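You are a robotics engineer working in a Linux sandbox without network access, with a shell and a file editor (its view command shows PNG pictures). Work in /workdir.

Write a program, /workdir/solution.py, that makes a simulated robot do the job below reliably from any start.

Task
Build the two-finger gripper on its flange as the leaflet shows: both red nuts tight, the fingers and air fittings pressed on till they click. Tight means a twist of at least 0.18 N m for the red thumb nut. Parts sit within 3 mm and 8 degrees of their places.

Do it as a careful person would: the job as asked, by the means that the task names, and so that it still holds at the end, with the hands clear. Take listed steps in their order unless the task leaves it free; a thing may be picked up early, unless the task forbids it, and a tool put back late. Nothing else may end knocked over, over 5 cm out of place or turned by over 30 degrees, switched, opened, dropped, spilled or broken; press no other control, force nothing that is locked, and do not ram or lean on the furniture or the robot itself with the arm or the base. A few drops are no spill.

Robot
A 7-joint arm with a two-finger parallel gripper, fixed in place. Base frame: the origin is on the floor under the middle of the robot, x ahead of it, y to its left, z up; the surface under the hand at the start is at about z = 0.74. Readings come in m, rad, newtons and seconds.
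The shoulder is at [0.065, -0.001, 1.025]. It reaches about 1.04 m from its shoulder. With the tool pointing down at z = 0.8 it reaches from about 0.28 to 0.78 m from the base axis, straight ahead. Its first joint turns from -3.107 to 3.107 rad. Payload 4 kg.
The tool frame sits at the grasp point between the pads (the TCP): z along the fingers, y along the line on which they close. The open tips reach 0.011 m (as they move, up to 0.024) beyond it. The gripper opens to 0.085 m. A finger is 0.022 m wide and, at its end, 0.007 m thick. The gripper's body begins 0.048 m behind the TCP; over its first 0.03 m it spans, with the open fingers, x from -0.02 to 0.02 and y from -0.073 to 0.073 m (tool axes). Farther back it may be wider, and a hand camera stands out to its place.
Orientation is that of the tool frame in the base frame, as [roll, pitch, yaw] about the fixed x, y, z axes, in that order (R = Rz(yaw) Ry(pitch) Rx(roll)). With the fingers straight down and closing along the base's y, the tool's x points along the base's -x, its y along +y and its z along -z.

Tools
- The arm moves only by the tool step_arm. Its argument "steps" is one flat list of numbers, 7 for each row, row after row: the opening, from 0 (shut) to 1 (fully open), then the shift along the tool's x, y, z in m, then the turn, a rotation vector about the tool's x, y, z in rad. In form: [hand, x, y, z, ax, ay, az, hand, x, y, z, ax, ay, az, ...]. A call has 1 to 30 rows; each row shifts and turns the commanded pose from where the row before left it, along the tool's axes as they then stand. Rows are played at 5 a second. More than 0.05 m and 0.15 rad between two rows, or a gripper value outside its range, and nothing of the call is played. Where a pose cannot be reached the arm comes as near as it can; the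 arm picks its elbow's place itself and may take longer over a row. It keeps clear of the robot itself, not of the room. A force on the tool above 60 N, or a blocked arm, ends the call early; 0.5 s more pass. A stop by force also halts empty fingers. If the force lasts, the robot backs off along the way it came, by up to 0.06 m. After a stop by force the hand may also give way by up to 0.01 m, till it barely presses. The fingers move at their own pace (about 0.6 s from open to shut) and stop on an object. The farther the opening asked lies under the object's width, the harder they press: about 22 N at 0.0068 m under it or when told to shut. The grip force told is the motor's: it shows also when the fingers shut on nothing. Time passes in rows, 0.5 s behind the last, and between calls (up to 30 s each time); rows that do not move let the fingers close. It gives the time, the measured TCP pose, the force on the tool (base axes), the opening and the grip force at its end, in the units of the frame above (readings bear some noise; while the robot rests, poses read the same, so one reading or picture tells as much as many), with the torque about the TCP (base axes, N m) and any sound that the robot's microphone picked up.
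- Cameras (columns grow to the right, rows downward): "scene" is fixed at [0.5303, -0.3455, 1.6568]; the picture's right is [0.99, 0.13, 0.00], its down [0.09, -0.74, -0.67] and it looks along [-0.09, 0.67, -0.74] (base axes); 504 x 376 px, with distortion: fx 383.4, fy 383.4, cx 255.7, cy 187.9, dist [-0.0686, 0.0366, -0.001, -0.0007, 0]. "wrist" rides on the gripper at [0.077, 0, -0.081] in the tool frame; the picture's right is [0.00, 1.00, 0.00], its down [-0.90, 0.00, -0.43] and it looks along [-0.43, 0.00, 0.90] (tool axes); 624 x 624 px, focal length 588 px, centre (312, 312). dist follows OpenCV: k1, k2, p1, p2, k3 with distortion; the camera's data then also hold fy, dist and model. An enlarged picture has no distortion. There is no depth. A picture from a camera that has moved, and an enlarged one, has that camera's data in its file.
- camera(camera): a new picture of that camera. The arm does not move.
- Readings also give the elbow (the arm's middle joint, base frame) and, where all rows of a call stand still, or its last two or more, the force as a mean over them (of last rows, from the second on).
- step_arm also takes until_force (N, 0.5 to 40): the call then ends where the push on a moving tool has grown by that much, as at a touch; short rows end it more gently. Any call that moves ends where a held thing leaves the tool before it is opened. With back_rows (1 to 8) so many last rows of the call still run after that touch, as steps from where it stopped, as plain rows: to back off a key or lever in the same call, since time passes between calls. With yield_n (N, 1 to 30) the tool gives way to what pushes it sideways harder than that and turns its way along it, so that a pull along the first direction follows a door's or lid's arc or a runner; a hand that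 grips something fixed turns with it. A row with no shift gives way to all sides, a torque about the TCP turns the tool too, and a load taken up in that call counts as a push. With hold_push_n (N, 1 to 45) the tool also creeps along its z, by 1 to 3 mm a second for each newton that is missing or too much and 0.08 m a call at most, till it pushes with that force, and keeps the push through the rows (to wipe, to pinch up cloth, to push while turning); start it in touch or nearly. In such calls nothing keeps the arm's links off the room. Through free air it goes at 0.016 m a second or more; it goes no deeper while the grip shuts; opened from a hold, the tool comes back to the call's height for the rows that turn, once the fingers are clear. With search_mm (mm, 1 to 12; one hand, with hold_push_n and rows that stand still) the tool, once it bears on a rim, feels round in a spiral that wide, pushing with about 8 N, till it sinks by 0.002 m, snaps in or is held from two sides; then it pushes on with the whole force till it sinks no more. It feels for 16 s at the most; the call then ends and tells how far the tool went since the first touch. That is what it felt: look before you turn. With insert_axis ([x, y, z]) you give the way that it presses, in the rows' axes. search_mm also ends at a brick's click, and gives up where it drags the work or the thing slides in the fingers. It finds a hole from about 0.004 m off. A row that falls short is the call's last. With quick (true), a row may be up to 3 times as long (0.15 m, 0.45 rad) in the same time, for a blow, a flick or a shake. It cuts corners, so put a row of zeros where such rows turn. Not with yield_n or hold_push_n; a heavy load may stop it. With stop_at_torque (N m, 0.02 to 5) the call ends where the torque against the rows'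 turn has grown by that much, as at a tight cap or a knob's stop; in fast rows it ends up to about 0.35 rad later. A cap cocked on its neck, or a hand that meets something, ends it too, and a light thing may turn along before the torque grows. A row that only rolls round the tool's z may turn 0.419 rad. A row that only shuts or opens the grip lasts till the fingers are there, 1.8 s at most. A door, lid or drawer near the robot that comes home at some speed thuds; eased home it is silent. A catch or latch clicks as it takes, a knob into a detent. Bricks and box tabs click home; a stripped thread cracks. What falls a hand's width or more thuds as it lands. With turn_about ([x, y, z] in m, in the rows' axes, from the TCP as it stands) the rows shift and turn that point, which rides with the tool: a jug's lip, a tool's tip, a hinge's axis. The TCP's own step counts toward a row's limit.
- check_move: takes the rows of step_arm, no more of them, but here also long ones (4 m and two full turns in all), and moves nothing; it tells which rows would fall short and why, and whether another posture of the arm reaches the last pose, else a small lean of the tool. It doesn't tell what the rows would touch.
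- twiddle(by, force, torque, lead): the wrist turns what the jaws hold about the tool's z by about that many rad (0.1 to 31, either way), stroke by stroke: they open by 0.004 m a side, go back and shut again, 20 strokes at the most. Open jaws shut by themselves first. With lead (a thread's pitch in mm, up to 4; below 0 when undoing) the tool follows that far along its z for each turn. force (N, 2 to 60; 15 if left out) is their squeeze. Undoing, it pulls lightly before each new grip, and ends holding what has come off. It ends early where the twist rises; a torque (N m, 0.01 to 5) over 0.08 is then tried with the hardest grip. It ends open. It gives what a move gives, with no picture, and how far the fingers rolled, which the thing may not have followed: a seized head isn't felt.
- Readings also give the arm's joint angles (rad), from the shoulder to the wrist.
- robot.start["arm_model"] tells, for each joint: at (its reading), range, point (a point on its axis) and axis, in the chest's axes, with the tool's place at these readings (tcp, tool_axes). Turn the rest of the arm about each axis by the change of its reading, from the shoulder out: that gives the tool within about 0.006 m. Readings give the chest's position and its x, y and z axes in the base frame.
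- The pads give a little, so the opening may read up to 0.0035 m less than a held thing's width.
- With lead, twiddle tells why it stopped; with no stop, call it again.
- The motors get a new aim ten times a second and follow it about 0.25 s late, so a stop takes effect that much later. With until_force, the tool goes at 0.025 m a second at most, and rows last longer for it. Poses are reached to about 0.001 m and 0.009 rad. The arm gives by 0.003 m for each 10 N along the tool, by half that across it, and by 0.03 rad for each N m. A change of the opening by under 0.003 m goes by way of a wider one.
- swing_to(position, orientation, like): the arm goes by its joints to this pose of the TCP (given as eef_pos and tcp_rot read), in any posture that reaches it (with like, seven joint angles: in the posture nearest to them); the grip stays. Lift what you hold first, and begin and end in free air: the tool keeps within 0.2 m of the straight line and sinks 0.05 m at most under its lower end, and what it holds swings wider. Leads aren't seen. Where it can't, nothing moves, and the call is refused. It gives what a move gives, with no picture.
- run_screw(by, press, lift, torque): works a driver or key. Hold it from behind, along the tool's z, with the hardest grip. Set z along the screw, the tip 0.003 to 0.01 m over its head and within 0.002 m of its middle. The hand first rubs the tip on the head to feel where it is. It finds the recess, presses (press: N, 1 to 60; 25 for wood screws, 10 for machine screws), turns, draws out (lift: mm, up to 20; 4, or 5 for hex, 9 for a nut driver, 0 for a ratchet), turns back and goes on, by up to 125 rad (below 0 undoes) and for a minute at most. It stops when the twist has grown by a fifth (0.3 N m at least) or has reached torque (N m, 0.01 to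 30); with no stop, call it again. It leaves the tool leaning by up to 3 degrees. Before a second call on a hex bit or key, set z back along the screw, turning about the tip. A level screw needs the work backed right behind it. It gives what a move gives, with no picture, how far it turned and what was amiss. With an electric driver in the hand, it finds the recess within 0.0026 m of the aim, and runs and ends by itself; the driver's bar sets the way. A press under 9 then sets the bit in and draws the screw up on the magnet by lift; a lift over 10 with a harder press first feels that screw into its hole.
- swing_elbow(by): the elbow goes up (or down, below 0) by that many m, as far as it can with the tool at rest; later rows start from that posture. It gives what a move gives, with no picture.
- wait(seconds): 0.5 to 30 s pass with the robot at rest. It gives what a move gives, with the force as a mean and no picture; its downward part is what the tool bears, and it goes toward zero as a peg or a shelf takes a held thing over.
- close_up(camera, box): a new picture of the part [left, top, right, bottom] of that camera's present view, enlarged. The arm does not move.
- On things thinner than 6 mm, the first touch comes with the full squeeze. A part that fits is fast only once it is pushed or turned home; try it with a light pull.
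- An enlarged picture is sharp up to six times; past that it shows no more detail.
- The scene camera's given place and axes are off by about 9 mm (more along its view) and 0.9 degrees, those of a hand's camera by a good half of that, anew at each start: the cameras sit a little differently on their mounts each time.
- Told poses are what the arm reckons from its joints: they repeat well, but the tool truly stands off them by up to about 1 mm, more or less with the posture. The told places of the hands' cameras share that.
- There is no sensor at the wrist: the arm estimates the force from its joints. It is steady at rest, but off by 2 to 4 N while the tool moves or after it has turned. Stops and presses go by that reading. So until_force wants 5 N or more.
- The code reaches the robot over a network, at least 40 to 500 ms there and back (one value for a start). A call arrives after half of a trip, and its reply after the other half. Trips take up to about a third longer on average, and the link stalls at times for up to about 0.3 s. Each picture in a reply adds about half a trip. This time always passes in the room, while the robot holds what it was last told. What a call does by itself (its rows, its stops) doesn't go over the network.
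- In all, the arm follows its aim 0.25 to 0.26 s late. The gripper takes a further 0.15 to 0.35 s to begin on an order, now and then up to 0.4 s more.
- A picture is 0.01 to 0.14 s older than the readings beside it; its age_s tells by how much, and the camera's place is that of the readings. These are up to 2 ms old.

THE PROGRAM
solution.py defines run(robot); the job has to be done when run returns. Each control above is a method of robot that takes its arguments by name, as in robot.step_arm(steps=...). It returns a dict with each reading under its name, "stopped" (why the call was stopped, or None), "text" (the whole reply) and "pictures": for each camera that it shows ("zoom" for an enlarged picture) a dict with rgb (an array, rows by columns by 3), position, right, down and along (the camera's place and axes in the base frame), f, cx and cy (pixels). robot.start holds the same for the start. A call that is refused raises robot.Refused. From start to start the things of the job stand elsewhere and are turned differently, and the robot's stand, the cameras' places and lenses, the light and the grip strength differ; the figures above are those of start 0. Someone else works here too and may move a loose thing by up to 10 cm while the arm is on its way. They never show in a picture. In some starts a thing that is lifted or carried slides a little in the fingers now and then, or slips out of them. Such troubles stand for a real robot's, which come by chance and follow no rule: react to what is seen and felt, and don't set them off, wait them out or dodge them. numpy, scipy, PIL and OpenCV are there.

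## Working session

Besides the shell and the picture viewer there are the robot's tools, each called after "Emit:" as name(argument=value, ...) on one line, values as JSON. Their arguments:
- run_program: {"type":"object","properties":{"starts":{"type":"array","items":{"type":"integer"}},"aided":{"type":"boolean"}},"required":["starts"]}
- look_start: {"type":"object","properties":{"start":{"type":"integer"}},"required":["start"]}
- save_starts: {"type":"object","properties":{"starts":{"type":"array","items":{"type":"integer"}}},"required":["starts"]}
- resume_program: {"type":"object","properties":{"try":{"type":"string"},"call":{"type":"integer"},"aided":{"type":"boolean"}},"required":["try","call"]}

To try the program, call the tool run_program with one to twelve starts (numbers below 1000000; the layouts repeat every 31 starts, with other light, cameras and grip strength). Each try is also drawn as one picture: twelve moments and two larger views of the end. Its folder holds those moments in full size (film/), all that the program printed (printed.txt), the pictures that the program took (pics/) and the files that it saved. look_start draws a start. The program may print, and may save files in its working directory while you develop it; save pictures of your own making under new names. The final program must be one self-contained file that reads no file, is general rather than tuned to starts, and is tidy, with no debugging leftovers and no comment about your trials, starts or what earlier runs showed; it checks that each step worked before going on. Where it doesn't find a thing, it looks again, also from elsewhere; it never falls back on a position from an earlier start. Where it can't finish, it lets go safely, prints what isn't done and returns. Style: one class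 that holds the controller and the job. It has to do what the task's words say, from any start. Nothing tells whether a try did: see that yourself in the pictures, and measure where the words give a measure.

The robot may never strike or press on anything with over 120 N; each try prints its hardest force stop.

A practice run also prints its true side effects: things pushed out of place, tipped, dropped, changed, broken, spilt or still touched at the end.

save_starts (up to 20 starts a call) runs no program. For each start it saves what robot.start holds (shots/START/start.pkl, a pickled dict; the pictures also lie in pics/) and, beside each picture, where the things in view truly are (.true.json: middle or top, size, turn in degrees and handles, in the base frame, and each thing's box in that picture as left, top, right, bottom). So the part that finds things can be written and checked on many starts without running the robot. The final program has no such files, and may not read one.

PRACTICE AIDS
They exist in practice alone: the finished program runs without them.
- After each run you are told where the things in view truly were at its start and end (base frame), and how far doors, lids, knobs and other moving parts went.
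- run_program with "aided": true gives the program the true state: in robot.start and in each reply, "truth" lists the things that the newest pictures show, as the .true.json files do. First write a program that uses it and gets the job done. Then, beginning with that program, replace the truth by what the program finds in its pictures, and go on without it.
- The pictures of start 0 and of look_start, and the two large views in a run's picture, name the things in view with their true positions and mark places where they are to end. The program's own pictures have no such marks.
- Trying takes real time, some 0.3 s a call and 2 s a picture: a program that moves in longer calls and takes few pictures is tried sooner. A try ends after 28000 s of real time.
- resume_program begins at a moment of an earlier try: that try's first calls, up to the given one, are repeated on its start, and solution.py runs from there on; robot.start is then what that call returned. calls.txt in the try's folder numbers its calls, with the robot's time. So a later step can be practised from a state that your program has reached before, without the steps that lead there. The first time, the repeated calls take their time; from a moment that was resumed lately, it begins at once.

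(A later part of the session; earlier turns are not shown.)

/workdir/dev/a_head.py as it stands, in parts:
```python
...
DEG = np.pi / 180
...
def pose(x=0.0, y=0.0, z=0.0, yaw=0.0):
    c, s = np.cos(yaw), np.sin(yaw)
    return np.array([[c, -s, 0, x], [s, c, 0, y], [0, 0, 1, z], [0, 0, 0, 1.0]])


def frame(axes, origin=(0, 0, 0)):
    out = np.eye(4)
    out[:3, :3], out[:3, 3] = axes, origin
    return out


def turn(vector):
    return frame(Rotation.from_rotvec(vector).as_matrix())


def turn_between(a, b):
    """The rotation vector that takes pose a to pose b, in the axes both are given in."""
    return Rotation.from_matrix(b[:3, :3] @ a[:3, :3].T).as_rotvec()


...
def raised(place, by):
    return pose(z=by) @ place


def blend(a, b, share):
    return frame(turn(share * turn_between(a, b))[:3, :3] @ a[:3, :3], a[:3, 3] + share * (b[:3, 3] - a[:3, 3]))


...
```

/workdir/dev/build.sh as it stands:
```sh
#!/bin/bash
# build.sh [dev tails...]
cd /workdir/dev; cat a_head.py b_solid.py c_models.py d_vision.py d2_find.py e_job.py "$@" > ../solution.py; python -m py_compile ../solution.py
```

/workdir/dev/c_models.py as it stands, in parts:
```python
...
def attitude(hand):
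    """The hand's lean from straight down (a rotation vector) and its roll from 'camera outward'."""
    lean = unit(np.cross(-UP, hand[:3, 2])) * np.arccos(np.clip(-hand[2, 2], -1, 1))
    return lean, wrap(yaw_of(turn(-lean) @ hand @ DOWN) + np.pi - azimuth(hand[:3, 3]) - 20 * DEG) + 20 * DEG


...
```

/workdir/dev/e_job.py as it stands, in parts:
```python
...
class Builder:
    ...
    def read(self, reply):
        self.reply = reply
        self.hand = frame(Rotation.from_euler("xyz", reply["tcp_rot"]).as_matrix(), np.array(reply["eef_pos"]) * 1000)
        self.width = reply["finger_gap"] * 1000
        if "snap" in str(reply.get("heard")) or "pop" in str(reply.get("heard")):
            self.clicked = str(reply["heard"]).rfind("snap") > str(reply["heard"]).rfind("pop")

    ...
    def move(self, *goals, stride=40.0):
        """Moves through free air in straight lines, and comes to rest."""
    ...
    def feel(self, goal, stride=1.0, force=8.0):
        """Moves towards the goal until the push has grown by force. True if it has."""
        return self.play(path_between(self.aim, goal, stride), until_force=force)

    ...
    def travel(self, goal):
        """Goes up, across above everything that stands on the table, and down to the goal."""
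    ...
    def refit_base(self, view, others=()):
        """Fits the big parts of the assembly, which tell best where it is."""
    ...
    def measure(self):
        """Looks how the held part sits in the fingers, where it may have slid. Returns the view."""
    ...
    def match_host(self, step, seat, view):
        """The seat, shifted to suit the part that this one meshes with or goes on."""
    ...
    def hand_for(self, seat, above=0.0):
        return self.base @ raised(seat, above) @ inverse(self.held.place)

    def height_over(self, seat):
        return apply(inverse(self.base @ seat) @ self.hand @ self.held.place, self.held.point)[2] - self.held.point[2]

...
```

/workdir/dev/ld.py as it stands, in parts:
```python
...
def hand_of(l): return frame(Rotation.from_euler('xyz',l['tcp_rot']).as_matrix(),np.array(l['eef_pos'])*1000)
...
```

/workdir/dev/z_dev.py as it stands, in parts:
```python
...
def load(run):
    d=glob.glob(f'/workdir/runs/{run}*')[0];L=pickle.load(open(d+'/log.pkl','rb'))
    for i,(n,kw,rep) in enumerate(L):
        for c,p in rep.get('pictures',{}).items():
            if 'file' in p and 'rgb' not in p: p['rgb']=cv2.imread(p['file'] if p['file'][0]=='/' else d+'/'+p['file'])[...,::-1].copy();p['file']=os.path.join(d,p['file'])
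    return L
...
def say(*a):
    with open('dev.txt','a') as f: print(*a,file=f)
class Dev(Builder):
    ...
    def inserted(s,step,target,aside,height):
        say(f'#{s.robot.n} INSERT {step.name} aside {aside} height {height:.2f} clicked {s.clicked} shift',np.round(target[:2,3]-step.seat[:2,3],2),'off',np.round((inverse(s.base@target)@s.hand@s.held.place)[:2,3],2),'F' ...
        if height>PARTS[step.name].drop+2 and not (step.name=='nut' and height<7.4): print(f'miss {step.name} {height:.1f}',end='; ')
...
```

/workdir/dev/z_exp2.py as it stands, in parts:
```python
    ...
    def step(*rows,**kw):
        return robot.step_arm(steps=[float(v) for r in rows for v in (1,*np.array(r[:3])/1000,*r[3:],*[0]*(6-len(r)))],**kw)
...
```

```bash
cd /workdir/dev; cat > /tmp/q.py <<'E'
exec(open('/workdir/dev/ld.py').read())
for run,a,b in (('018_start0',286,326),('018_start0',393,403),('018_start2',262,300)):
    L=pickle.load(open(f'/workdir/runs/{run}/log.pkl','rb'))
    print(run)
    for i,(n,kw,rep) in enumerate(L):
        if a<=i<=b and 'eef_pos' in rep:
            h=hand_of(rep);al=[l for l in rep['text'].split('\n') if 'allow' in l or 'short' in l]
            print(i,n,len(kw.get('steps',[]))//7,np.round(h[:3,3]),'roll',round(attitude(h)[1]/DEG),'lean',round(np.linalg.norm(attitude(h)[0])/DEG),np.round(np.array(rep['joint angles'])/DEG),round(rep['finger_gap']*1000,1),[x[-40:] for x in al])
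E
python /tmp/q.py
```

```text
018_start0
287 step_arm 5 [555. 317. 823.] roll 0 lean 0 [ 11.  58. -48.  72.  43.  67. -30.] 25.2 ["rn about the tool's z of: [3.491, -3.84]"]
288 step_arm 15 [555. 317. 818.] roll 0 lean 0 [ 11.  59. -47.  72.  43.  67. -30.] 25.2 ["rn about the tool's z of: [3.491, -3.84]"]
289 twiddle 0 [555. 317. 817.] roll 180 lean 0 [  49.   53.   33.   74.  -29.   62. -163.] 38.5 []
290 twiddle 0 [554. 317. 814.] roll 180 lean 0 [  51.   54.   37.   74.  -33.   62. -161.] 38.5 []
291 twiddle 0 [555. 317. 814.] roll -38 lean 0 [ 34.  50.   3.  73.  -2.  57. -39.] 38.5 []
292 step_arm 1 [555. 317. 814.] roll -38 lean 0 [ 34.  50.   3.  73.  -2.  57. -39.] 30.4 ["n about the tool's z of: [2.967, -4.363]"]
293 step_arm 8 [554. 317. 874.] roll -38 lean 0 [ 34.  46.   3.  69.  -2.  65. -39.] 30.4 ["n about the tool's z of: [2.793, -4.363]"]
294 step_arm 1 [554. 317. 874.] roll -38 lean 0 [ 34.  46.   3.  69.  -2.  65. -39.] 85.1 ["n about the tool's z of: [2.793, -4.363]"]
297 step_arm 3 [554. 317. 874.] roll -38 lean 0 [ 34.  46.   3.  69.  -2.  65. -39.] 85.1 ["n about the tool's z of: [2.793, -4.363]"]
298 step_arm 6 [627. 241. 831.] roll -6 lean 0 [21. 53. -3. 63.  3. 64. -9.] 85.1 ["n about the tool's z of: [3.316, -3.665]"]
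301 step_arm 4 [626. 242. 800.] roll -6 lean 0 [ 22.  55.  -3.  65.   3.  60. -10.] 35.7 ["n about the tool's z of: [3.316, -3.665]"]
302 step_arm 8 [626. 242. 770.] roll -6 lean 0 [ 22.  57.  -3.  66.   3.  56. -10.] 35.7 ["n about the tool's z of: [3.491, -3.665]"]
303 step_arm 1 [626. 242. 770.] roll -6 lean 0 [ 22.  57.  -3.  66.   3.  56. -10.] 25.9 ["n about the tool's z of: [3.491, -3.665]"]
304 step_arm 4 [627. 242. 790.] roll -6 lean 0 [ 22.  56.  -3.  66.   3.  59. -10.] 25.9 ["n about the tool's z of: [3.491, -3.665]"]
305 step_arm 5 [627. 242. 845.] roll -6 lean 0 [22. 52. -3. 63.  3. 65. -9.] 25.5 ["n about the tool's z of: [3.316, -3.665]"]
306 step_arm 10 [458. 413. 832.] roll 3 lean 0 [ 40.  48. -10.  75.   8.  58.  -6.] 25.5 ["n about the tool's z of: [3.665, -3.665]"]
309 step_arm 4 [458. 413. 825.] roll 3 lean 1 [41. 48. -9. 75.  9. 57. -7.] 25.5 ["n about the tool's z of: [3.665, -3.665]"]
310 step_arm 15 [459. 413. 820.] roll 3 lean 1 [41. 49. -9. 75.  9. 57. -7.] 25.5 ["n about the tool's z of: [3.665, -3.665]"]
311 twiddle 0 [459. 413. 819.] roll 173 lean 0 [  65.   52.   37.   77.  -33.   62. -168.] 39.5 []
312 twiddle 0 [459. 413. 818.] roll 172 lean 0 [  65.   52.   37.   77.  -33.   62. -168.] 38.5 []
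313 twiddle 0 [459. 414. 818.] roll 195 lean 1 [  63.   51.   32.   77.  -29.   59. -149.] 38.5 []
314 step_arm 1 [459. 414. 817.] roll 195 lean 1 [  63.   51.   32.   77.  -29.   59. -149.] 30.4 ["n about the tool's z of: [0.698, -6.283]"]
315 step_arm 8 [459. 414. 877.] roll 195 lean 1 [  63.   47.   34.   74.  -26.   67. -151.] 30.4 ["n about the tool's z of: [0.698, -6.283]"]
316 step_arm 1 [459. 414. 877.] roll 195 lean 1 [  63.   47.   34.   74.  -26.   67. -151.] 84.7 ["n about the tool's z of: [0.698, -6.283]"]
319 step_arm 3 [459. 414. 877.] roll 195 lean 1 [  63.   47.   34.   74.  -26.   67. -151.] 84.7 ["n about the tool's z of: [0.698, -6.283]"]
321 swing_elbow 0 [459. 414. 877.] roll 195 lean 1 [  53.   44.   14.   73.  -11.   63. -161.] 84.7 []
322 step_arm 30 [438. 380. 871.] roll 138 lean 0 [  80.   83.  111.   84.  -85.  111. -175.] 84.7 ['houlder); short by 0.001 m and 0.07 rad)', "urn about the tool's z of: [0.0, -6.109]"]
323 step_arm 7 [439. 380. 871.] roll 138 lean 0 [  80.   83.  111.   84.  -85.  111. -175.] 84.7 ['houlder); short by 0.005 m and 0.14 rad)', "urn about the tool's z of: [0.0, -6.109]"]
325 step_arm 1 [439. 380. 871.] roll 138 lean 0 [  80.   83.  111.   84.  -85.  111. -175.] 84.7 ["urn about the tool's z of: [0.0, -6.109]"]
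326 step_arm 8 [438. 378. 920.] roll 138 lean 0 [  78.   81.  118.   81.  -85.  118. -176.] 84.7 [' shoulder); short by 0.01 m and 0.0 rad)', "urn about the tool's z of: [0.0, -6.109]"]
018_start0
394 step_arm 3 [ 553.  288. 1032.] roll 11 lean 23 [  18.   22.  -15.   87. -176.  -48. -175.] 84.7 ["urn about the tool's z of: [0.0, -6.283]"]
395 step_arm 13 [ 553.  288. 1032.] roll 11 lean 23 [  18.   22.  -15.   87. -176.  -48. -175.] 84.7 ['houlder); short by 0.026 m and 0.14 rad)', "urn about the tool's z of: [0.0, -6.283]"]
398 step_arm 18 [ 553.  288. 1032.] roll 11 lean 23 [  18.   22.  -15.   87. -176.  -48. -175.] 25.9 ['oulder); short by 0.018 m and 0.122 rad)', "urn about the tool's z of: [0.0, -6.283]"]
399 step_arm 30 [ 552.  285. 1029.] roll 10 lean 23 [  18.   22.  -15.   87. -176.  -48. -175.] 25.9 ['oulder); short by 0.005 m and 0.035 rad)', "urn about the tool's z of: [0.0, -6.283]"]
400 step_arm 30 [ 552.  282. 1026.] roll 11 lean 23 [  18.   22.  -15.   88. -176.  -48. -174.] 25.9 ['oulder); short by 0.004 m and 0.035 rad)', "urn about the tool's z of: [0.0, -6.283]"]
401 step_arm 17 [ 553.  279. 1022.] roll 10 lean 23 [  17.   23.  -15.   88. -176.  -48. -175.] 25.9 ['oulder); short by 0.004 m and 0.035 rad)', "urn about the tool's z of: [0.0, -6.283]"]
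402 step_arm 1 [ 553.  280. 1022.] roll 10 lean 23 [  17.   22.  -15.   88. -176.  -48. -175.] 0.0 ["urn about the tool's z of: [0.0, -6.283]"]
403 step_arm 1 [ 553.  280. 1022.] roll 10 lean 23 [  17.   22.  -15.   88. -176.  -48. -175.] 5.9 ["urn about the tool's z of: [0.0, -6.283]"]
018_start2
262 step_arm 3 [435. 245. 925.] roll 122 lean 2 [-110.  -80.  -60.   98.  -77.  117. -175.] 85.2 ["urn about the tool's z of: [0.0, -6.283]"]
263 step_arm 20 [435. 244. 924.] roll 122 lean 2 [-110.  -80.  -60.   98.  -77.  117. -176.] 85.2 ['houlder); short by 0.006 m and 0.14 rad)', "urn about the tool's z of: [0.0, -6.283]"]
266 step_arm 23 [435. 243. 924.] roll 122 lean 2 [-110.  -80.  -60.   98.  -76.  117. -175.] 35.6 ['houlder); short by 0.003 m and 0.14 rad)', "urn about the tool's z of: [0.0, -6.283]"]
267 step_arm 30 [435. 241. 924.] roll 121 lean 2 [-110.  -80.  -60.   98.  -76.  117. -176.] 35.6 ['oulder); short by 0.003 m and 0.052 rad)', "urn about the tool's z of: [0.0, -6.283]"]
268 step_arm 13 [435. 241. 923.] roll 121 lean 2 [-110.  -80.  -60.   99.  -76.  117. -176.] 35.6 ['oulder); short by 0.004 m and 0.052 rad)', "urn about the tool's z of: [0.0, -6.283]"]
269 step_arm 1 [435. 241. 923.] roll 121 lean 3 [-110.  -80.  -60.   99.  -77.  117. -175.] 0.0 ["urn about the tool's z of: [0.0, -6.283]"]
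270 step_arm 1 [435. 241. 923.] roll 121 lean 3 [-110.  -80.  -60.   99.  -77.  117. -175.] 6.0 ["urn about the tool's z of: [0.0, -6.283]"]
271 step_arm 8 [433. 238. 952.] roll 122 lean 3 [-110.  -77.  -59.   96.  -74.  118. -175.] 6.0 ['shoulder); short by 0.011 m and 0.0 rad)', "urn about the tool's z of: [0.0, -6.283]"]
272 step_arm 3 [433. 238. 952.] roll 122 lean 3 [-110.  -77.  -58.   97.  -74.  118. -175.] 84.8 ["urn about the tool's z of: [0.0, -6.283]"]
273 step_arm 18 [433. 238. 952.] roll 122 lean 3 [-110.  -77.  -58.   97.  -74.  118. -175.] 84.8 ['oulder); short by 0.009 m and 0.122 rad)', "urn about the tool's z of: [0.0, -6.283]"]
275 step_arm 3 [433. 238. 952.] roll 122 lean 3 [-110.  -77.  -58.   97.  -74.  118. -175.] 84.8 ["urn about the tool's z of: [0.0, -6.283]"]
276 step_arm 17 [431. 238. 952.] roll 121 lean 3 [-110.  -77.  -58.   97.  -74.  118. -175.] 84.8 ['oulder); short by 0.018 m and 0.122 rad)', "urn about the tool's z of: [0.0, -6.283]"]
278 step_arm 3 [431. 238. 952.] roll 121 lean 3 [-110.  -77.  -58.   97.  -74.  118. -175.] 84.8 ["urn about the tool's z of: [0.0, -6.283]"]
279 step_arm 17 [430. 238. 952.] roll 121 lean 3 [-110.  -77.  -58.   97.  -74.  118. -175.] 84.8 ['oulder); short by 0.028 m and 0.105 rad)', "urn about the tool's z of: [0.0, -6.283]"]
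281 step_arm 3 [430. 238. 952.] roll 121 lean 3 [-110.  -77.  -58.   97.  -74.  118. -175.] 84.8 ["urn about the tool's z of: [0.0, -6.283]"]
282 step_arm 17 [428. 238. 953.] roll 121 lean 4 [-109.  -77.  -58.   98.  -74.  118. -175.] 84.8 ['oulder); short by 0.027 m and 0.105 rad)', "urn about the tool's z of: [0.0, -6.283]"]
284 step_arm 3 [428. 238. 952.] roll 121 lean 4 [-109.  -77.  -58.   98.  -74.  118. -175.] 84.8 ["urn about the tool's z of: [0.0, -6.283]"]
285 step_arm 17 [426. 238. 953.] roll 120 lean 4 [-109.  -76.  -58.   99.  -74.  118. -175.] 84.8 ['oulder); short by 0.018 m and 0.122 rad)', "urn about the tool's z of: [0.0, -6.283]"]
287 step_arm 3 [426. 238. 953.] roll 120 lean 4 [-109.  -77.  -58.   99.  -74.  118. -175.] 84.8 ["urn about the tool's z of: [0.0, -6.283]"]
288 step_arm 18 [426. 236. 953.] roll 120 lean 4 [-109.  -77.  -58.   99.  -74.  118. -175.] 84.8 ['oulder); short by 0.008 m and 0.122 rad)', "urn about the tool's z of: [0.0, -6.283]"]
290 step_arm 3 [426. 236. 953.] roll 120 lean 4 [-109.  -77.  -58.   99.  -74.  118. -175.] 84.8 ["urn about the tool's z of: [0.0, -6.283]"]
291 step_arm 21 [426. 234. 954.] roll 120 lean 4 [-110.  -76.  -58.   99.  -73.  118. -175.] 84.8 ['oulder); short by 0.007 m and 0.122 rad)', "urn about the tool's z of: [0.0, -6.283]"]
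293 step_arm 3 [426. 235. 953.] roll 120 lean 4 [-109.  -76.  -58.   99.  -73.  118. -175.] 84.8 ["urn about the tool's z of: [0.0, -6.283]"]
294 step_arm 22 [425. 233. 953.] roll 120 lean 4 [-109.  -76.  -58.  100.  -73.  118. -175.] 84.8 ['houlder); short by 0.013 m and 0.14 rad)', "urn about the tool's z of: [0.0, -6.283]"]
296 step_arm 3 [425. 233. 953.] roll 120 lean 4 [-109.  -76.  -58.  100.  -73.  118. -175.] 84.8 ["urn about the tool's z of: [0.0, -6.283]"]
297 step_arm 22 [425. 232. 953.] roll 120 lean 4 [-109.  -76.  -58.  100.  -73.  118. -175.] 84.8 ['oulder); short by 0.013 m and 0.122 rad)', "urn about the tool's z of: [0.0, -6.283]"]
299 step_arm 3 [425. 233. 953.] roll 120 lean 4 [-109.  -76.  -58.  100.  -73.  118. -175.] 84.8 ["urn about the tool's z of: [0.0, -6.283]"]
300 step_arm 19 [426. 231. 953.] roll 119 lean 4 [-110.  -76.  -58.  100.  -73.  118. -175.] 84.8 ['houlder); short by 0.008 m and 0.14 rad)', "urn about the tool's z of: [0.0, -6.283]"]
```

```bash
cd /workdir/runs; for s in 1 2 3; do echo == $s; cut -c1-170 018_start$s/dev.txt | grep -E "INSERT|heard|lost|slid|built rack|built pinion|RECOVER" | head -70; done
```

```text
== 1
#59 INSERT housing aside (0, 0) height 0.69 clicked False shift [0. 0.] off [0.1  0.29] F [-1.8, -1.7, -1.8]
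#77 INSERT pinion aside (0, 0) height 6.32 clicked False shift [0. 0.] off [0.02 0.13] F [0.8, 0.4, 1.8]
#82 built pinion: score 0.84 n 1040 d [-0.09  0.26 -0.17] [0.2 0.3 0.6]
#95 built pinion: score 0.81 n 648 d [ 0.2   0.02 -0.15] [-0.1 -0.1 -0.1]
#97 INSERT rack aside (0, 0) height 11.76 clicked False shift [-0.1  0. ] off [-0.04  0.37] F [-0.2, -0.2, 1.4]
#102 built pinion: score 0.79 n 622 d [-0.07 -0.01 -0.03] [-0.1 -0.1 -0.1]
#104 INSERT rack aside (0, 0) height 10.52 clicked False shift [-0.09  0.  ] off [0.16 0.26] F [0.0, -0.1, -0.3]
#109 built pinion: score 0.80 n 604 d [ 0.04 -0.05 -0.06] [-0.  -0.   0.1]
#111 INSERT rack aside (0.9, 0) height 11.44 clicked False shift [0.79 0.  ] off [ 0.2  -0.03] F [-0.6, -0.2, -1.0]
#116 built pinion: score 0.79 n 626 d [ 0.04  0.04 -0.  ] [ 0.  -0.1  0.1]
#118 INSERT rack aside (-0.9, 0) height -0.40 clicked False shift [-1.03  0.  ] off [ 0.19 -0.23] F [-0.2, -2.3, 4.5]
#123 built rack: score 0.80 n 1054 d [ 0.09  0.34 -0.28] [-2.6 -0.1 -0.5]
#136 built pinion: score 0.79 n 190 d [-0.16 -0.17 -0.06] [0.1 0.1 1.6]
#138 INSERT rack aside (0, 0) height 11.15 clicked False shift [0.46 0.  ] off [ 0.11 -0.5 ] F [-0.2, -1.0, 0.2]
#143 built pinion: score 0.79 n 180 d [-0.18 -0.09  0.06] [ 0.  -0.  -0.2]
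#145 INSERT rack aside (0, 0) height 11.18 clicked False shift [0.41 0.  ] off [ 0.24 -0.37] F [-0.9, -2.0, -0.6]
#150 built pinion: score 0.79 n 178 d [-0.02 -0.    0.09] [0.  0.  0.1]
#153 INSERT rack aside (0.9, 0) height 3.24 clicked False shift [1.32 0.  ] off [ 1.34 -0.  ] F [-2.0, 0.7, -2.7]
#157 slid rack: score 0.81 n 219 d [ 0.59  0.1  -5.28] [ -0.1 -10.2  -0.2]
#158 built pinion: score 0.81 n 136 d [0.64 0.26 0.03] [-0.1  0.2  9.8]
#160 INSERT rack aside (-0.9, 0) height 0.96 clicked False shift [1.58 0.  ] off [-0.43  0.35] F [0.1, -1.0, 1.8]
#165 built rack: score 0.81 n 1128 d [ 0.49 -0.01 -0.64] [3.2 0.1 0.7]
#179 INSERT dowel aside (0, 0) height 2.40 clicked False shift [0. 0.] off [ 0.02 -0.13] F [0.7, 0.4, 1.3]
#198 INSERT dowel aside (0, 0) height 1.19 clicked False shift [0. 0.] off [-0.2  -0.03] F [-4.3, 2.1, -1.3]
#215 INSERT cover aside (0, 0) height 0.30 clicked False shift [0. 0.] off [-0.27 -0.16] F [-2.0, -2.2, 4.3]
#233 INSERT nut aside (0, 0) height 6.91 clicked False shift [0. 0.] off [-0.05 -0.35] F [0.9, -2.3, 0.7]
#236   t 608.5 heard None stop the twist at the wrist rose to the torque asked for gap 38.3 at [413. 316. 813.] F [-7.4, -0.7, 0.4]
#269 lost nut: score 0.00 n 0 d [0. 0. 0.] [0. 0. 0.]
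#269 RECOVER
#322 INSERT nut aside (0, 0) height 7.50 clicked False shift [0. 0.] off [-20.52  26.73] F [-0.4, -0.9, 0.5]
#330 INSERT nut aside (0, 0) height 8.06 clicked False shift [0. 0.] off [-16.57  34.5 ] F [0.9, -1.4, -2.2]
#338 INSERT nut aside (0.9, 0) height 6.33 clicked False shift [0.9 0. ] off [-15.73  38.26] F [0.3, 1.3, -0.3]
#339   t 831.9 heard None stop the grip shut on nothing gap 0.0 at [352. 384. 820.] F [13.2, -0.1, -5.2]
#340   t 834.3 heard None stop the jaws are shut, and hold nothing gap 0.0 at [352. 384. 820.] F [13.7, 0.1, -4.8]
#341   t 836.7 heard None stop the jaws are shut, and hold nothing gap 0.0 at [352. 384. 820.] F [13.6, 0.0, -4.9]
#342   t 839.2 heard None stop the jaws are shut, and hold nothing gap 0.0 at [352. 384. 820.] F [13.5, -0.3, -5.2]
#343   t 841.6 heard None stop the jaws are shut, and hold nothing gap 0.0 at [352. 384. 820.] F [13.4, -0.3, -4.9]
#344   t 844.1 heard None stop the jaws are shut, and hold nothing gap 0.0 at [352. 384. 820.] F [13.2, -0.6, -5.2]
#345   t 846.5 heard None stop the jaws are shut, and hold nothing gap 0.0 at [352. 384. 820.] F [12.9, -1.0, -4.9]
#346   t 849.0 heard None stop the jaws are shut, and hold nothing gap 0.0 at [352. 384. 820.] F [12.8, -1.3, -5.2]
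#346 RECOVER
#381 RECOVER
#414 RECOVER
#447 RECOVER
#479 RECOVER
== 2
#58 INSERT housing aside (0, 0) height 0.26 clicked False shift [0. 0.] off [0.18 0.46] F [-1.9, 1.7, -3.9]
#76 INSERT pinion aside (0, 0) height 6.00 clicked False shift [0. 0.] off [0.22 0.16] F [-1.2, -1.1, -1.0]
#81 built pinion: score 0.84 n 950 d [-0.11 -0.03 -0.32] [-0.   0.3 -0. ]
#94 built pinion: score 0.83 n 644 d [ 0.16  0.02 -0.09] [-0.  -0.1  0. ]
#96 INSERT rack aside (0, 0) height 11.68 clicked False shift [0. 0.] off [0.15 0.46] F [0.6, 1.0, 3.4]
#101 built pinion: score 0.81 n 688 d [-0.01  0.09  0.17] [ 0.1 -0.1  0. ]
#103 INSERT rack aside (0, 0) height -0.11 clicked False shift [-0.01  0.  ] off [ 0.81 -0.02] F [-0.8, 0.0, 0.7]
#108 built rack: score 0.87 n 940 d [ 0.65  0.28 -0.01] [-0.1 -0.3  0.2]
#137 built pinion: score 0.80 n 592 d [ 0.29 -0.07 -0.06] [ 0.   0.  -0.7]
#139 INSERT rack aside (0, 0) height -0.21 clicked False shift [-0.15  0.  ] off [ 0.16 -0.11] F [-1.2, 0.5, 1.0]
#144 built rack: score 0.85 n 944 d [-0.27  0.36 -0.  ] [0.2 0.2 0.2]
#158 INSERT dowel aside (0, 0) height 1.55 clicked False shift [0. 0.] off [0.12 0.05] F [1.7, 3.1, 0.8]
#177 INSERT dowel aside (0, 0) height 1.17 clicked False shift [0. 0.] off [-0.45 -0.17] F [0.0, -0.7, 1.7]
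#194 INSERT cover aside (0, 0) height 0.37 clicked False shift [0. 0.] off [-0.36  0.25] F [-0.9, -1.2, -0.8]
#212 INSERT nut aside (0, 0) height 6.63 clicked False shift [0. 0.] off [-0.29  0.17] F [-0.3, -0.3, 0.3]
#215   t 501.7 heard None stop the twist at the wrist rose to the torque asked for gap 38.4 at [449. 282. 814.] F [-1.0, -2.3, 3.0]
#229 RECOVER
#269 RECOVER
#309 RECOVER
#349 RECOVER
#389 RECOVER
#429 RECOVER
== 3
#64 INSERT housing aside (0, 0) height 0.38 clicked False shift [0. 0.] off [ 0.32 -0.39] F [-2.5, -0.7, -3.6]
#82 INSERT pinion aside (0, 0) height 5.66 clicked False shift [0. 0.] off [-0.66 -0.03] F [1.4, -1.5, -0.7]
#87 built pinion: score 0.80 n 1014 d [-0.3  -0.09 -0.01] [ 0.3 -0.1 -0.5]
#100 built pinion: score 0.83 n 680 d [ 0.13 -0.02 -0.23] [-0.1  0.   0.1]
#102 INSERT rack aside (0, 0) height 11.90 clicked False shift [0.09 0.  ] off [-0.17  0.47] F [-0.4, 0.2, 0.1]
#107 built pinion: score 0.81 n 674 d [-0.08 -0.1  -0.16] [-0.1  0.   0. ]
#109 INSERT rack aside (0, 0) height 11.57 clicked False shift [0.08 0.  ] off [-0.3   0.54] F [-0.2, 1.0, 1.7]
#114 built pinion: score 0.83 n 660 d [ 0.05 -0.04 -0.28] [-0.1  0.  -0. ]
#116 INSERT rack aside (0.9, 0) height 12.30 clicked False shift [0.98 0.  ] off [-0.    0.72] F [-1.6, -0.8, 0.2]
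#121 built pinion: score 0.83 n 698 d [0.02 0.03 0.14] [-0.1 -0.1  0. ]
#123 INSERT rack aside (-0.9, 0) height 11.47 clicked False shift [-0.82  0.  ] off [0.56 0.27] F [-0.2, -0.6, 1.0]
#128 built pinion: score 0.81 n 722 d [-0.01  0.06  0.06] [-0.  -0.   0.1]
#130 INSERT rack aside (0, 0.9) height 11.68 clicked False shift [0.07 0.9 ] off [0.25 0.42] F [0.1, 1.0, -0.9]
#135 built pinion: score 0.83 n 708 d [-0.02 -0.1  -0.07] [-0.1  0.  -0. ]
#137 INSERT rack aside (0, -0.9) height -0.54 clicked False shift [ 0.08 -0.9 ] off [-0.01  0.34] F [-0.7, -0.4, 5.6]
#142 built rack: score 0.89 n 1122 d [ 0.1   0.6  -0.12] [-0.3 -0.2  0.3]
#172 built pinion: score 0.78 n 674 d [-0.04  0.    0.25] [ 0.1  0.1 -0.6]
#174 INSERT rack aside (0, 0) height -0.58 clicked False shift [-0.2  0. ] off [ 0.16 -0.17] F [-0.5, -0.8, 3.6]
#179 built rack: score 0.85 n 998 d [-0.19 -0.15 -0.  ] [ 0.1  0.2 -0.5]
#196 INSERT dowel aside (0, 0) height 1.49 clicked False shift [0. 0.] off [ 0.03 -0.01] F [-1.1, 1.6, -0.9]
#218 INSERT dowel aside (0, 0) height 1.60 clicked False shift [0. 0.] off [-0.19 -0.01] F [0.1, -0.6, 1.1]
#229 RECOVER
#273 INSERT cover aside (0, 0) height 0.10 clicked False shift [0. 0.] off [0.22 0.13] F [-1.0, 0.7, 2.0]
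#291 INSERT nut aside (0, 0) height 6.48 clicked False shift [0. 0.] off [-0.44  0.39] F [-0.1, -0.2, 0.2]
#294   t 735.5 heard None stop the twist at the wrist rose to the torque asked for gap 38.0 at [555. 318. 811.] F [0.9, 0.4, 0.1]
#329 INSERT nut aside (0, 0) height 6.64 clicked False shift [0. 0.] off [-0.52  0.6 ] F [1.2, 0.2, 1.4]
#332   t 985.2 heard None stop the twist at the wrist rose to the torque asked for gap 38.4 at [459. 414. 813.] F [-0.4, 0.7, -0.6]
#350 built rack: score 0.95 n 194 d [-0.06 -0.12 -0.32] [-0.1  0.2  0.1]
#353   t 1024.6 heard snap stop stopped in row 6: the force on the tool changed by as much as was asked; the commanded pose now lies on the row's line, as far along as th
#353 INSERT finger aside (0, 0) height -0.36 clicked True shift [ 0.21 -0.25] off [0.09 0.1 ] F [-0.3, -0.5, 0.6]
#371 built rack: score 0.00 n 0 d [0. 0. 0.] [0. 0. 0.]
#373   t 1061.8 heard snap stop None gap 16.0 at [489. 384. 831.] F [-1.5, -1.1, 6.1]
#373 INSERT finger aside (0, 0) height -0.10 clicked True shift [-0.23  0.  ] off [-0.1  -0.29] F [-1.5, -1.1, 6.1]
#393 INSERT tip aside (0, 0) height 0.64 clicked False shift [0.16 0.46] off [-0.24 -0.18] F [-0.6, -0.4, 2.2]
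#413 INSERT tip aside (0, 0) height 0.38 clicked False shift [-0.17 -0.68] off [-1.06  0.1 ] F [-0.4, -0.3, 4.4]
#432 INSERT fitting aside (0, 0) height 5.92 clicked False shift [0. 0.] off [-0.05 -0.09] F [-0.2, 0.1, 0.1]
#438   t 1185.3 heard snap stop stopped in row 14: the force on the tool changed by as much as was asked; the commanded pose now lies on the row's line, as far along as t
#438 INSERT fitting aside (0, 0) height -0.46 clicked True shift [0. 0.] off [-0.37 -0.44] F [0.0, -1.7, 0.2]
#457 INSERT fitting aside (0, 0) height 6.52 clicked False shift [0. 0.] off [-0.08 -0.2 ] F [-1.5, 0.8, 1.5]
#463 INSERT fitting aside (0, 0) height 5.97 clicked False shift [0. 0.] off [-0.84 -0.45] F [1.0, -0.1, 1.0]
#469 INSERT fitting aside (0.9, 0) height 6.88 clicked False shift [0.9 0. ] off [ 0.39 -0.37] F [-0.6, 0.5, 1.4]
#475 INSERT fitting aside (-0.9, 0) height 6.61 clicked False shift [-0.9  0. ] off [-0.24 -0.65] F [-0.6, -0.4, -0.4]
#481 INSERT fitting aside (0, 0.9) height 7.08 clicked False shift [0.  0.9] off [ 0.19 -0.35] F [0.1, -1.1, 1.8]
#487   t 1269.0 heard snap stop stopped in row 14: the force on the tool changed by as much as was asked; the commanded pose now lies on the row's line, as far along as t
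#487 INSERT fitting aside (0, -0.9) height -0.82 clicked True shift [ 0.  -0.9] off [ 0.16 -0.28] F [-0.9, -0.1, 1.3]
#506 INSERT sensor aside (0, 0) height 1.30 clicked False shift [0. 0.] off [ 0.05 -0.18] F [-0.2, -1.4, 2.2]
#511 RECOVER
```

```bash
cd /workdir/runs; cut -c1-190 018_start3/dev.txt | sed -n '/PLAN finger/,$p'; cd /workdir/dev; cat > /tmp/q.py <<'E'
exec(open('/workdir/dev/ld.py').read())
for run in ('018_start3','018_start1'):
    L=pickle.load(open(f'/workdir/runs/{run}/log.pkl','rb'))
    a=hand_of(L[0][2]);A=[a]
    for n,kw,rep in L[1:]:
        if n=='step_arm':
            P=[a]
            for r in np.reshape(kw['steps'],(-1,7)): P.append(P[-1]@pose(*r[1:4]*1000)@turn(r[4:]))
            a=P[-1]
            if rep['stopped']:
                h=hand_of(rep);a=min((blend(p,q,t) for p,q in zip(P,P[1:]) for t in np.linspace(0,1,11)),key=lambda p:np.linalg.norm(p[:3,3]-h[:3,3])) if 'as was' in rep['stopped'] else h
        elif n=='swing_to' and 'eef_pos' in rep: a=frame(Rotation.from_euler('xyz',kw['orientation']).as_matrix(),np.array(kw['position'])*1000)
        elif 'eef_pos' in rep: a=hand_of(rep)
        A.append(a)
    for i,(n,kw,rep) in enumerate(L[:200]):
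        if kw.get('until_force')==8:
            js=[j for j in range(i-9,i+1) if 'eef_pos' in L[j][2]][-4:]
            print(run,i,*[f'{np.round(hand_of(L[j][2])[:3,3]-A[j][:3,3],1)} {np.round(turn_between(A[j],hand_of(L[j][2]))/DEG,1)} |' for j in js[1:]])
E
python /tmp/q.py
```

```text
#337 PLAN finger t 991.1 at [744.  56. 739.] up 1.00 cost 0.3/0.3 gap 25.9 pt [0, 0, 27] lean 0/0 roll -57/12 
#341 loose finger: score 0.83 n 1298 d [-0.91 -0.07  0.31] [-0.  -0.1  0.3]
#345 picked gap 16.0 force 40.8
#349 held finger: score 0.69 n 1240 d [-0.34 -0.07 -0.56] [ 0.1 -0.3 -0.2]
#349 base: score 0.82 n 461 d [-0.25 -0.22 -0.19] [ 0.  -0.  -0.1]
#350 built rack: score 0.95 n 194 d [-0.06 -0.12 -0.32] [-0.1  0.2  0.1]
#353   t 1024.6 heard snap stop stopped in row 6: the force on the tool changed by as much as was asked; the commanded pose now lies on the row's line, as far along as the tool got gap 16.0 
#353 INSERT finger aside (0, 0) height -0.36 clicked True shift [ 0.21 -0.25] off [0.09 0.1 ] F [-0.3, -0.5, 0.6]
#357 base: score 0.78 n 613 d [ 0.35 -0.09  0.01] [ 0. -0. -0.]
#358 built finger: score 0.75 n 1266 d [-0.23  0.52 -0.17] [-0.1 -0.  -0. ]
#358 PLAN finger t 1030.9 at [558. 484. 741.] up 1.00 cost 0.4/0.4 gap 25.9 pt [0, 0, 27] lean 0/0 roll -88/7 
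#362 loose finger: score 0.74 n 1164 d [ 0.38 -0.86  0.2 ] [-0.2 -0.1  0.6]
#366 picked gap 16.0 force 41.0
#370 held finger: score 0.73 n 958 d [-0.23 -0.04  1.11] [-0.1 -0.5  0.3]
#370 base: score 0.82 n 398 d [-0.37 -0.14 -0.09] [ 0. -0.  0.]
#371 built rack: score 0.00 n 0 d [0. 0. 0.] [0. 0. 0.]
#373   t 1061.8 heard snap stop None gap 16.0 at [489. 384. 831.] F [-1.5, -1.1, 6.1]
#373 INSERT finger aside (0, 0) height -0.10 clicked True shift [-0.23  0.  ] off [-0.1  -0.29] F [-1.5, -1.1, 6.1]
#377 base: score 0.82 n 574 d [0.23 0.36 0.03] [-0.  0. -0.]
#378 built finger: score 0.71 n 1160 d [ 0.1  -0.38 -0.33] [ 1.5 -0.   0.2]
#378 PLAN tip t 1068.5 at [751. 193. 740.] up 1.00 cost 3.1/3.1 gap 30 pt [0, 0, 11] lean 15/15 roll 18/12 
#382 loose tip: score 0.99 n 286 d [-0.6   0.02  0.34] [ 0.1 -0.1 -0.3]
#386 picked gap 20.0 force 41.3
#390 held tip: score 0.80 n 312 d [ 0.31  0.04 -0.78] [0.7 0.4 0.7]
#390 base: score 0.85 n 436 d [-0.49 -0.22 -0.14] [-0.  0.  0.]
#391 built finger: score 0.84 n 600 d [0.17 0.14 0.33] [-0.1  0.1 -0. ]
#393 INSERT tip aside (0, 0) height 0.64 clicked False shift [0.16 0.46] off [-0.24 -0.18] F [-0.6, -0.4, 2.2]
#397 base: score 0.91 n 601 d [0.45 0.1  0.24] [-0.   0.1 -0. ]
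#398 built tip: score 0.96 n 286 d [-0.23 -0.42  0.69] [ 0.2 -0.1  0.6]
#398 PLAN tip t 1104.8 at [674. 426. 740.] up 1.00 cost 3.7/3.7 gap 30 pt [0, 0, 11] lean 15/15 roll 165/7 
#402 loose tip: score 1.00 n 394 d [-0.79  0.    0.58] [ 0.   0.  -0.3]
#406 picked gap 20.0 force 40.7
#410 held tip: score 0.85 n 302 d [-0.17  0.25 -0.29] [0.7 0.4 0.6]
#410 base: score 0.90 n 527 d [ 0.26  0.01 -0.24] [ 0.  -0.1 -0. ]
#411 built finger: score 0.73 n 950 d [-0.   -0.   -0.33] [-0.2 -0.   0. ]
#413 INSERT tip aside (0, 0) height 0.38 clicked False shift [-0.17 -0.68] off [-1.06  0.1 ] F [-0.4, -0.3, 4.4]
#417 base: score 0.89 n 473 d [0.16 0.06 0.02] [ 0.  -0.   0.1]
#418 built tip: score 1.00 n 394 d [0.25 0.48 0.3 ] [ 0.1 -0.   0.8]
#418 PLAN fitting t 1146.0 at [241. 549. 739.] up 1.00 cost 0.0/2.6 gap 26 pt [0, 0, 15.5] lean 0/0 roll -9/13 
#422 loose fitting: score 0.88 n 648 d [-0.11 -0.4   0.66] [ 0.1 -0.  -5.2]
#426 picked gap 16.0 force 40.8
#430 held fitting: score 0.79 n 626 d [-0.36 -0.01 -0.99] [-0.1 -0.2  0. ]
#430 base: score 0.96 n 296 d [-0.83 -0.39  0.11] [-0.   0.1 -0. ]
#432 INSERT fitting aside (0, 0) height 5.92 clicked False shift [0. 0.] off [-0.05 -0.09] F [-0.2, 0.1, 0.1]
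#436 held fitting: score 0.84 n 578 d [ 0.04  0.   -0.04] [-0.  0. -0.]
#436 base: score 0.94 n 296 d [ 0.37 -0.01  0.17] [-0.1 -0.   0.1]
#438   t 1185.3 heard snap stop stopped in row 14: the force on the tool changed by as much as was asked; the commanded pose now lies on the row's line, as far along as the tool got gap 16.0
#438 INSERT fitting aside (0, 0) height -0.46 clicked True shift [0. 0.] off [-0.37 -0.44] F [0.0, -1.7, 0.2]
#442 base: score 0.95 n 321 d [-0.09  0.42 -0.01] [-0. -0. -0.]
#443 built fitting: score 0.88 n 550 d [ 0.06 -0.36 -0.54] [-0.2  0.1  0.1]
#443 PLAN fitting t 1191.6 at [365. 256. 740.] up 1.00 cost 0.0/3.8 gap 26 pt [0, 0, 15.5] lean 0/0 roll 4/7 
#447 loose fitting: score 0.88 n 602 d [-0.79 -0.51 -0.39] [ 0.  -0.1 -1.5]
#451 picked gap 16.0 force 40.9
#455 held fitting: score 0.86 n 626 d [ 0.34  0.   -0.01] [-0.1 -0.1 -0.1]
#455 base: score 0.96 n 291 d [-0.04 -0.22  0.14] [-0.   0.  -0.1]
#457 INSERT fitting aside (0, 0) height 6.52 clicked False shift [0. 0.] off [-0.08 -0.2 ] F [-1.5, 0.8, 1.5]
#461 held fitting: score 0.85 n 636 d [ 0.01  0.   -0.01] [-0. -0.  0.]
#461 base: score 0.96 n 292 d [0.07 0.2  0.15] [ 0.  0. -0.]
#463 INSERT fitting aside (0, 0) height 5.97 clicked False shift [0. 0.] off [-0.84 -0.45] F [1.0, -0.1, 1.0]
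#467 held fitting: score 0.85 n 662 d [ 0.   -0.   -0.01] [ 0. -0.  0.]
#467 base: score 0.96 n 276 d [-0.01 -0.1   0.07] [0.  0.  0.1]
#469 INSERT fitting aside (0.9, 0) height 6.88 clicked False shift [0.9 0. ] off [ 0.39 -0.37] F [-0.6, 0.5, 1.4]
#473 held fitting: score 0.83 n 640 d [-0.  0. -0.] [-0. -0.  0.]
#473 base: score 0.98 n 274 d [-0.06 -0.13 -0.33] [ 0.  0. -0.]
#475 INSERT fitting aside (-0.9, 0) height 6.61 clicked False shift [-0.9  0. ] off [-0.24 -0.65] F [-0.6, -0.4, -0.4]
#479 held fitting: score 0.86 n 624 d [ 0.01  0.   -0.01] [-0. -0. -0.]
#479 base: score 0.97 n 293 d [0.08 0.19 0.13] [-0.  0.  0.]
#481 INSERT fitting aside (0, 0.9) height 7.08 clicked False shift [0.  0.9] off [ 0.19 -0.35] F [0.1, -1.1, 1.8]
#485 held fitting: score 0.81 n 652 d [-0.01 -0.    0.01] [ 0. -0.  0.]
#485 base: score 0.96 n 267 d [-0.16 -0.08 -0.02] [-0.  0.  0.]
#487   t 1269.0 heard snap stop stopped in row 14: the force on the tool changed by as much as was asked; the commanded pose now lies on the row's line, as far along as the tool got gap 16.0
#487 INSERT fitting aside (0, -0.9) height -0.82 clicked True shift [ 0.  -0.9] off [ 0.16 -0.28] F [-0.9, -0.1, 1.3]
#491 base: score 0.96 n 327 d [ 0.34  0.12 -0.07] [-0.  0. -0.]
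#492 built fitting: score 0.90 n 546 d [ 0.13  0.22 -0.64] [-0.1  0.  -0.3]
#492 PLAN sensor t 1275.3 at [453. 172. 740.] up 1.00 cost 0.0/0.0 gap 23 pt [0, 0, 28.5] lean 0/0 roll 0/10 
#496 loose sensor: score 0.85 n 714 d [ 0.44 -0.    1.79] [ 0.  -0.1 -1.5]
#500 picked gap 13.2 force 41.1
#504 held sensor: score 0.77 n 724 d [-0.08 -0.11  0.24] [ 0.3 -0.3  0. ]
#504 base: score 0.94 n 220 d [-0.15 -0.28 -0.22] [0. 0. 0.]
#506 INSERT sensor aside (0, 0) height 1.30 clicked False shift [0. 0.] off [ 0.05 -0.18] F [-0.2, -1.4, 2.2]
#510 base: score 0.97 n 265 d [0.22 0.27 0.21] [ 0.   0.  -0.1]
#511 built sensor: score 0.91 n 562 d [0.25 0.37 2.  ] [-0.2 -0.1 -0. ]
#511 RECOVER
018_start3 62 [-0.  -0.2  0. ] [-0.1  0.1 -0.2] | [-0.7 -0.5  0.2] [ 0.1 -0.2 -0. ] | [-0.8 -0.5 -0. ] [-0.2  0.  -0.2] |
018_start3 63 [-0.7 -0.5  0.2] [ 0.1 -0.2 -0. ] | [-0.8 -0.5 -0. ] [-0.2  0.  -0.2] | [-1.  -0.7  0. ] [-0.  -0.  -0.1] |
018_start3 64 [-0.8 -0.5 -0. ] [-0.2  0.  -0.2] | [-1.  -0.7  0. ] [-0.  -0.  -0.1] | [-0.6 -0.8  0. ] [ 0.1  0.1 -0.2] |
018_start3 82 [-0.  -1.4 -0.2] [ 0.1 -0.   0.2] | [ 0.6 -1.   0.3] [0.2 0.1 0.2] | [-0.4 -0.5 -0.6] [-0.  -0.3  0.3] |
018_start3 102 [-0.  -1.2 -0.8] [-0.2 -0.3 -0.2] | [ 0.1 -0.9 -0.3] [ 0.1 -0.2 -0. ] | [ 0.2 -0.6  0. ] [ 0.1 -0.2  0. ] |
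018_start3 109 [-0.4 -0.8 -0. ] [-0.1  0.   0.1] | [-0.3 -0.5 -0.6] [-0.1  0.2 -0.1] | [-0.2 -0.4  0. ] [ 0.3 -0.1 -0.1] |
018_start3 116 [ 0.  -0.8 -0.5] [ 0.  -0.3  0.1] | [-0.1 -0.1 -0.2] [ 0. -0.  0.] | [ 0.5 -0.1 -0. ] [ 0. -0.  0.] |
018_start3 123 [-0.2  0.1 -0.2] [ 0.1  0.1 -0. ] | [-0.3 -0.5 -0.5] [-0.  -0.2 -0.3] | [ 0.3 -0.4  0. ] [ 0.1 -0.  -0.2] |
018_start3 130 [ 0.1 -0.4 -0.3] [-0.1 -0.3  0.5] | [ 0.1 -1.  -0.2] [ 0.  -0.4  0.3] | [ 0.5 -0.4  0. ] [-0.2 -0.1  0.2] |
018_start3 137 [ 0.2 -0.4 -0. ] [0.1 0.  0.1] | [ 0.3 -0.3 -0.2] [-0.1  0.  -0.1] | [ 0.6 -0.1  1.8] [-0.1  0.1  0.2] |
018_start3 174 [-0.4 -0.   0.1] [-0.   0.1 -0. ] | [-0.4  0.1 -0.6] [-0.3 -0.1  0.2] | [-0.4  0.3  1.6] [-0.3 -0.   0.2] |
018_start3 196 [-0.8  0.3 -1. ] [0.  0.2 0.3] | [-1.1  0.2 -0.3] [ 0.1  0.1 -0.1] | [-1.   0.1 -0.6] [ 0.2  0.1 -0.3] |
018_start1 58 [-0.2 -0.  -0.2] [-0.3 -0.2 -0. ] | [0.1 0.7 0. ] [-0.   0.  -0.1] | [-0.1  0.5 -0.1] [-0.   0.2 -0.1] |
018_start1 59 [0.1 0.7 0. ] [-0.   0.  -0.1] | [-0.1  0.5 -0.1] [-0.   0.2 -0.1] | [ 0.3  0.4 -0. ] [-0.   0.2 -0.1] |
018_start1 77 [-0.2  0.2 -0.8] [ 0.   0.1 -0.1] | [ 0.5  0.3 -1. ] [ 0.3 -0.  -0.3] | [ 0.1  0.6 -1. ] [-0.  -0.1  0.1] |
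018_start1 97 [ 0.4  0.3 -0.5] [ 0.  -0.  -0.2] | [ 0.1  0.3 -0.7] [ 0.  -0.1 -0.3] | [ 0.4  0.5 -0. ] [-0.1 -0.1 -0.3] |
018_start1 104 [-0.   0.5  0.2] [-0.2  0.1 -0.1] | [ 0.2  0.6 -0. ] [ 0.1 -0.  -0.1] | [ 0.3  0.4 -0. ] [ 0.   0.  -0.1] |
018_start1 111 [0.2 0.7 0.7] [-0.1  0.3 -0. ] | [-0.   0.5  0.2] [ 0.2  0.  -0.1] | [0.2 0.3 0. ] [ 0.1  0.1 -0.1] |
018_start1 118 [-0.2  0.6  0.1] [ 0.1  0.1 -0.1] | [-0.1  0.4 -0.3] [ 0.1 -0.1 -0.2] | [-0.1  0.2  1.9] [-0.1  0.2 -0.2] |
018_start1 138 [-0.4 -0.2  0.6] [-0.2  0.4 -0.2] | [-0.4  0.1  0.8] [-0.3  0.  -0.1] | [-0.4  0.3 -0. ] [-0.3 -0.1 -0.1] |
018_start1 145 [-0.1  0.2  0. ] [-0.5  0.3 -0.1] | [-0.1  0.2  0.1] [-0.1  0.4 -0.2] | [-0.2  0.4 -0. ] [-0.2  0.1 -0.4] |
018_start1 152 [ 0.1 -0.  -0.3] [-0.2  0.1 -0.1] | [-0.4 -0.1 -0.5] [-0.4  0.3  0.1] | [-1.   0.5 -0. ] [-0.6 -0.1 -0.1] |
018_start1 153 [-0.4 -0.1 -0.5] [-0.4  0.3  0.1] | [-1.   0.5 -0. ] [-0.6 -0.1 -0.1] | [-1.2  0.9 -0. ] [-0.3  0.1 -0. ] |
018_start1 160 [-0.7  0.3  0.2] [-0.4  0.1  0.1] | [-0.1  0.2 -0.2] [-0.3  0.3 -0.1] | [-0.1 -0.5 -0. ] [-0.3  0.4 -0.2] |
018_start1 179 [-0.   0.  -0.4] [-0.1  0.3 -0.1] | [ 0.2  0.3 -1.1] [-0.2  0.2 -0.3] | [-0.1  0.1 -0.1] [-0.3  0.2 -0.4] |
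018_start1 198 [-0.6  0.1  0.3] [-0.2 -0.  -0.1] | [-0.8  0.8  0.4] [-0.4  0.3 -0.1] | [-1.1  0.3 -0.1] [-0.1 -0.1 -0. ] |
```

```bash
cd /workdir/dev; sed -n '85,90p;416,420p' ../runs/018_start3/calls.txt | cut -c1-150; python - <<'E'
import pickle
for k in (2,13): print(pickle.load(open(f'/workdir/runs/018_start3/state{k:02d}.pkl','rb'))[0]) if False else None
E
cat > z_exp5.py <<'E'

class Dev(Dev):
    def insert(s,step,seat):
        A=[(0,0.9),(1.3,0),(-1.3,0.5),(0,-1.3),(1.5,1.5)] if step.name in('rack','sensor') else [(1.3,0.9)]
        for k,aside in enumerate(A):
            s.travel(s.hand_for(seat, step.entry + 12))
            view = s.measure();s.refit_base(view, [(s.models[step.name], s.hand @ s.held.place)])
            target = pose(*aside) @ s.match_host(step, seat, view)
            s.clicked=False
            s.move(s.hand_for(target, step.entry + 3), stride=5)
            s.feel(s.hand_for(target,-2.5));s.inserted(step,target,aside,s.height_over(seat))
            if s.height_over(seat)>3:
                t=s.reply['t']
                s.read(s.robot.step_arm(steps=[0.0]*14,hold_push_n=8 if step.name=='rack' else 14,search_mm=3,insert_axis=(-s.hand[2,:3]).tolist()));s.aim=s.hand
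                say('SEARCH',round(s.reply['t']-t,1),[l for l in s.reply['text'].split('\n')[12:]]);s.inserted(step,pose(*-np.array(aside))@target,aside,s.height_over(seat))
            if k<len(A)-1: s.move(raised(s.aim,step.entry+4),stride=3)
        return seat
E
(cat z_exp5.py; echo "RESUME=('018_start3',2,4)") > /tmp/x.py; ./build.sh z_dev.py /tmp/x.py
```

```text
85 166.2 s camera
86 167.0 s close_up
87 169.1 s step_arm
88 173.5 s step_arm
89 173.9 s camera
90 174.8 s close_up
416 1146.4 s camera
417 1147.2 s close_up
418 1149.8 s step_arm
419 1152.9 s step_arm
420 1153.4 s camera
```

Emit:
resume_program(try="018_start3", call=87)

```text
start 3: the program crashed; ended at 169 s after 0 calls; force stops 0; side effects: none; picture: runs/019_start3/film.png
truly, at the start (base frame, m): gripper housing middle [0.385, 0.607, 0.749], turned -164.0 degrees; brass pinion middle [0.368, 0.447, 0.746], turned 50.0 degrees; gripper cover middle [0.643, 0.026, 0.744], turned -60.0 degrees; toothed rack middle [0.531, 0.554, 0.755], turned -116.0 degrees; dowel pin middle [0.421, 0.316, 0.75], turned 160.0 degrees; finger tip middle [0.673, 0.425, 0.749], turned 17.0 degrees; toothed rack middle [0.313, 0.494, 0.755], turned -76.0 degrees; dowel pin middle [0.355, 0.331, 0.75], turned -76.0 degrees; finger tip middle [0.75, 0.193, 0.749], turned -148.0 degrees; jaw sensor middle [0.453, 0.171, 0.757], turned -42.0 degrees; snap-on finger middle [0.551, 0.489, 0.764], turned 43.0 degrees; red thumb nut middle [0.504, 0.227, 0.747], turned -73.0 degrees; air fitting middle [0.364, 0.256, 0.754], turned 128.0 degrees; snap-on finger middle [0.749, 0.049, 0.764], turned -143.0 degrees; red thumb nut middle [0.685, 0.362, 0.747], turned -97.0 degrees; air fitting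 middle [0.241, 0.548, 0.754], turned 82.0 degrees
truly, at the end (base frame, m): gripper housing middle [0.498, 0.356, 0.765], turned -45.0 degrees; brass pinion middle [0.508, 0.366, 0.768], turned -15.0 degrees; gripper cover middle [0.643, 0.026, 0.744], turned -60.0 degrees; toothed rack middle [0.531, 0.554, 0.755], turned -116.0 degrees; dowel pin middle [0.421, 0.316, 0.75], turned 160.0 degrees; finger tip middle [0.673, 0.425, 0.749], turned 17.0 degrees; toothed rack middle [0.313, 0.494, 0.755], turned -76.0 degrees; dowel pin middle [0.355, 0.331, 0.75], turned -76.0 degrees; jaw sensor middle [0.453, 0.171, 0.757], turned -42.0 degrees; snap-on finger middle [0.551, 0.489, 0.764], turned 43.0 degrees; red thumb nut middle [0.504, 0.227, 0.747], turned -73.0 degrees; air fitting middle [0.364, 0.256, 0.754], turned 128.0 degrees; snap-on finger middle [0.749, 0.049, 0.764], turned -143.0 degrees; red thumb nut middle [0.685, 0.362, 0.747], turned -97.0 degrees; air fitting middle [0.241, 0.548, 0.754], turned 82.0 degrees; parts block middle [0.256, 0.447, 0.747], turned -45.0 degrees
Traceback (most recent call last):
  File "solution.py", line 1372, in run
    robot=Tap(robot);b=Dev(robot)
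                       ~~~^^^^^^^
  File "solution.py", line 752, in __init__
    self.camera = inverse(self.hand) @ told_camera(robot.start["pictures"]["wrist"])
                                                   ~~~~~~~~~~~~~~~~~~~~~~~^^^^^^^^^
KeyError: 'wrist'
```

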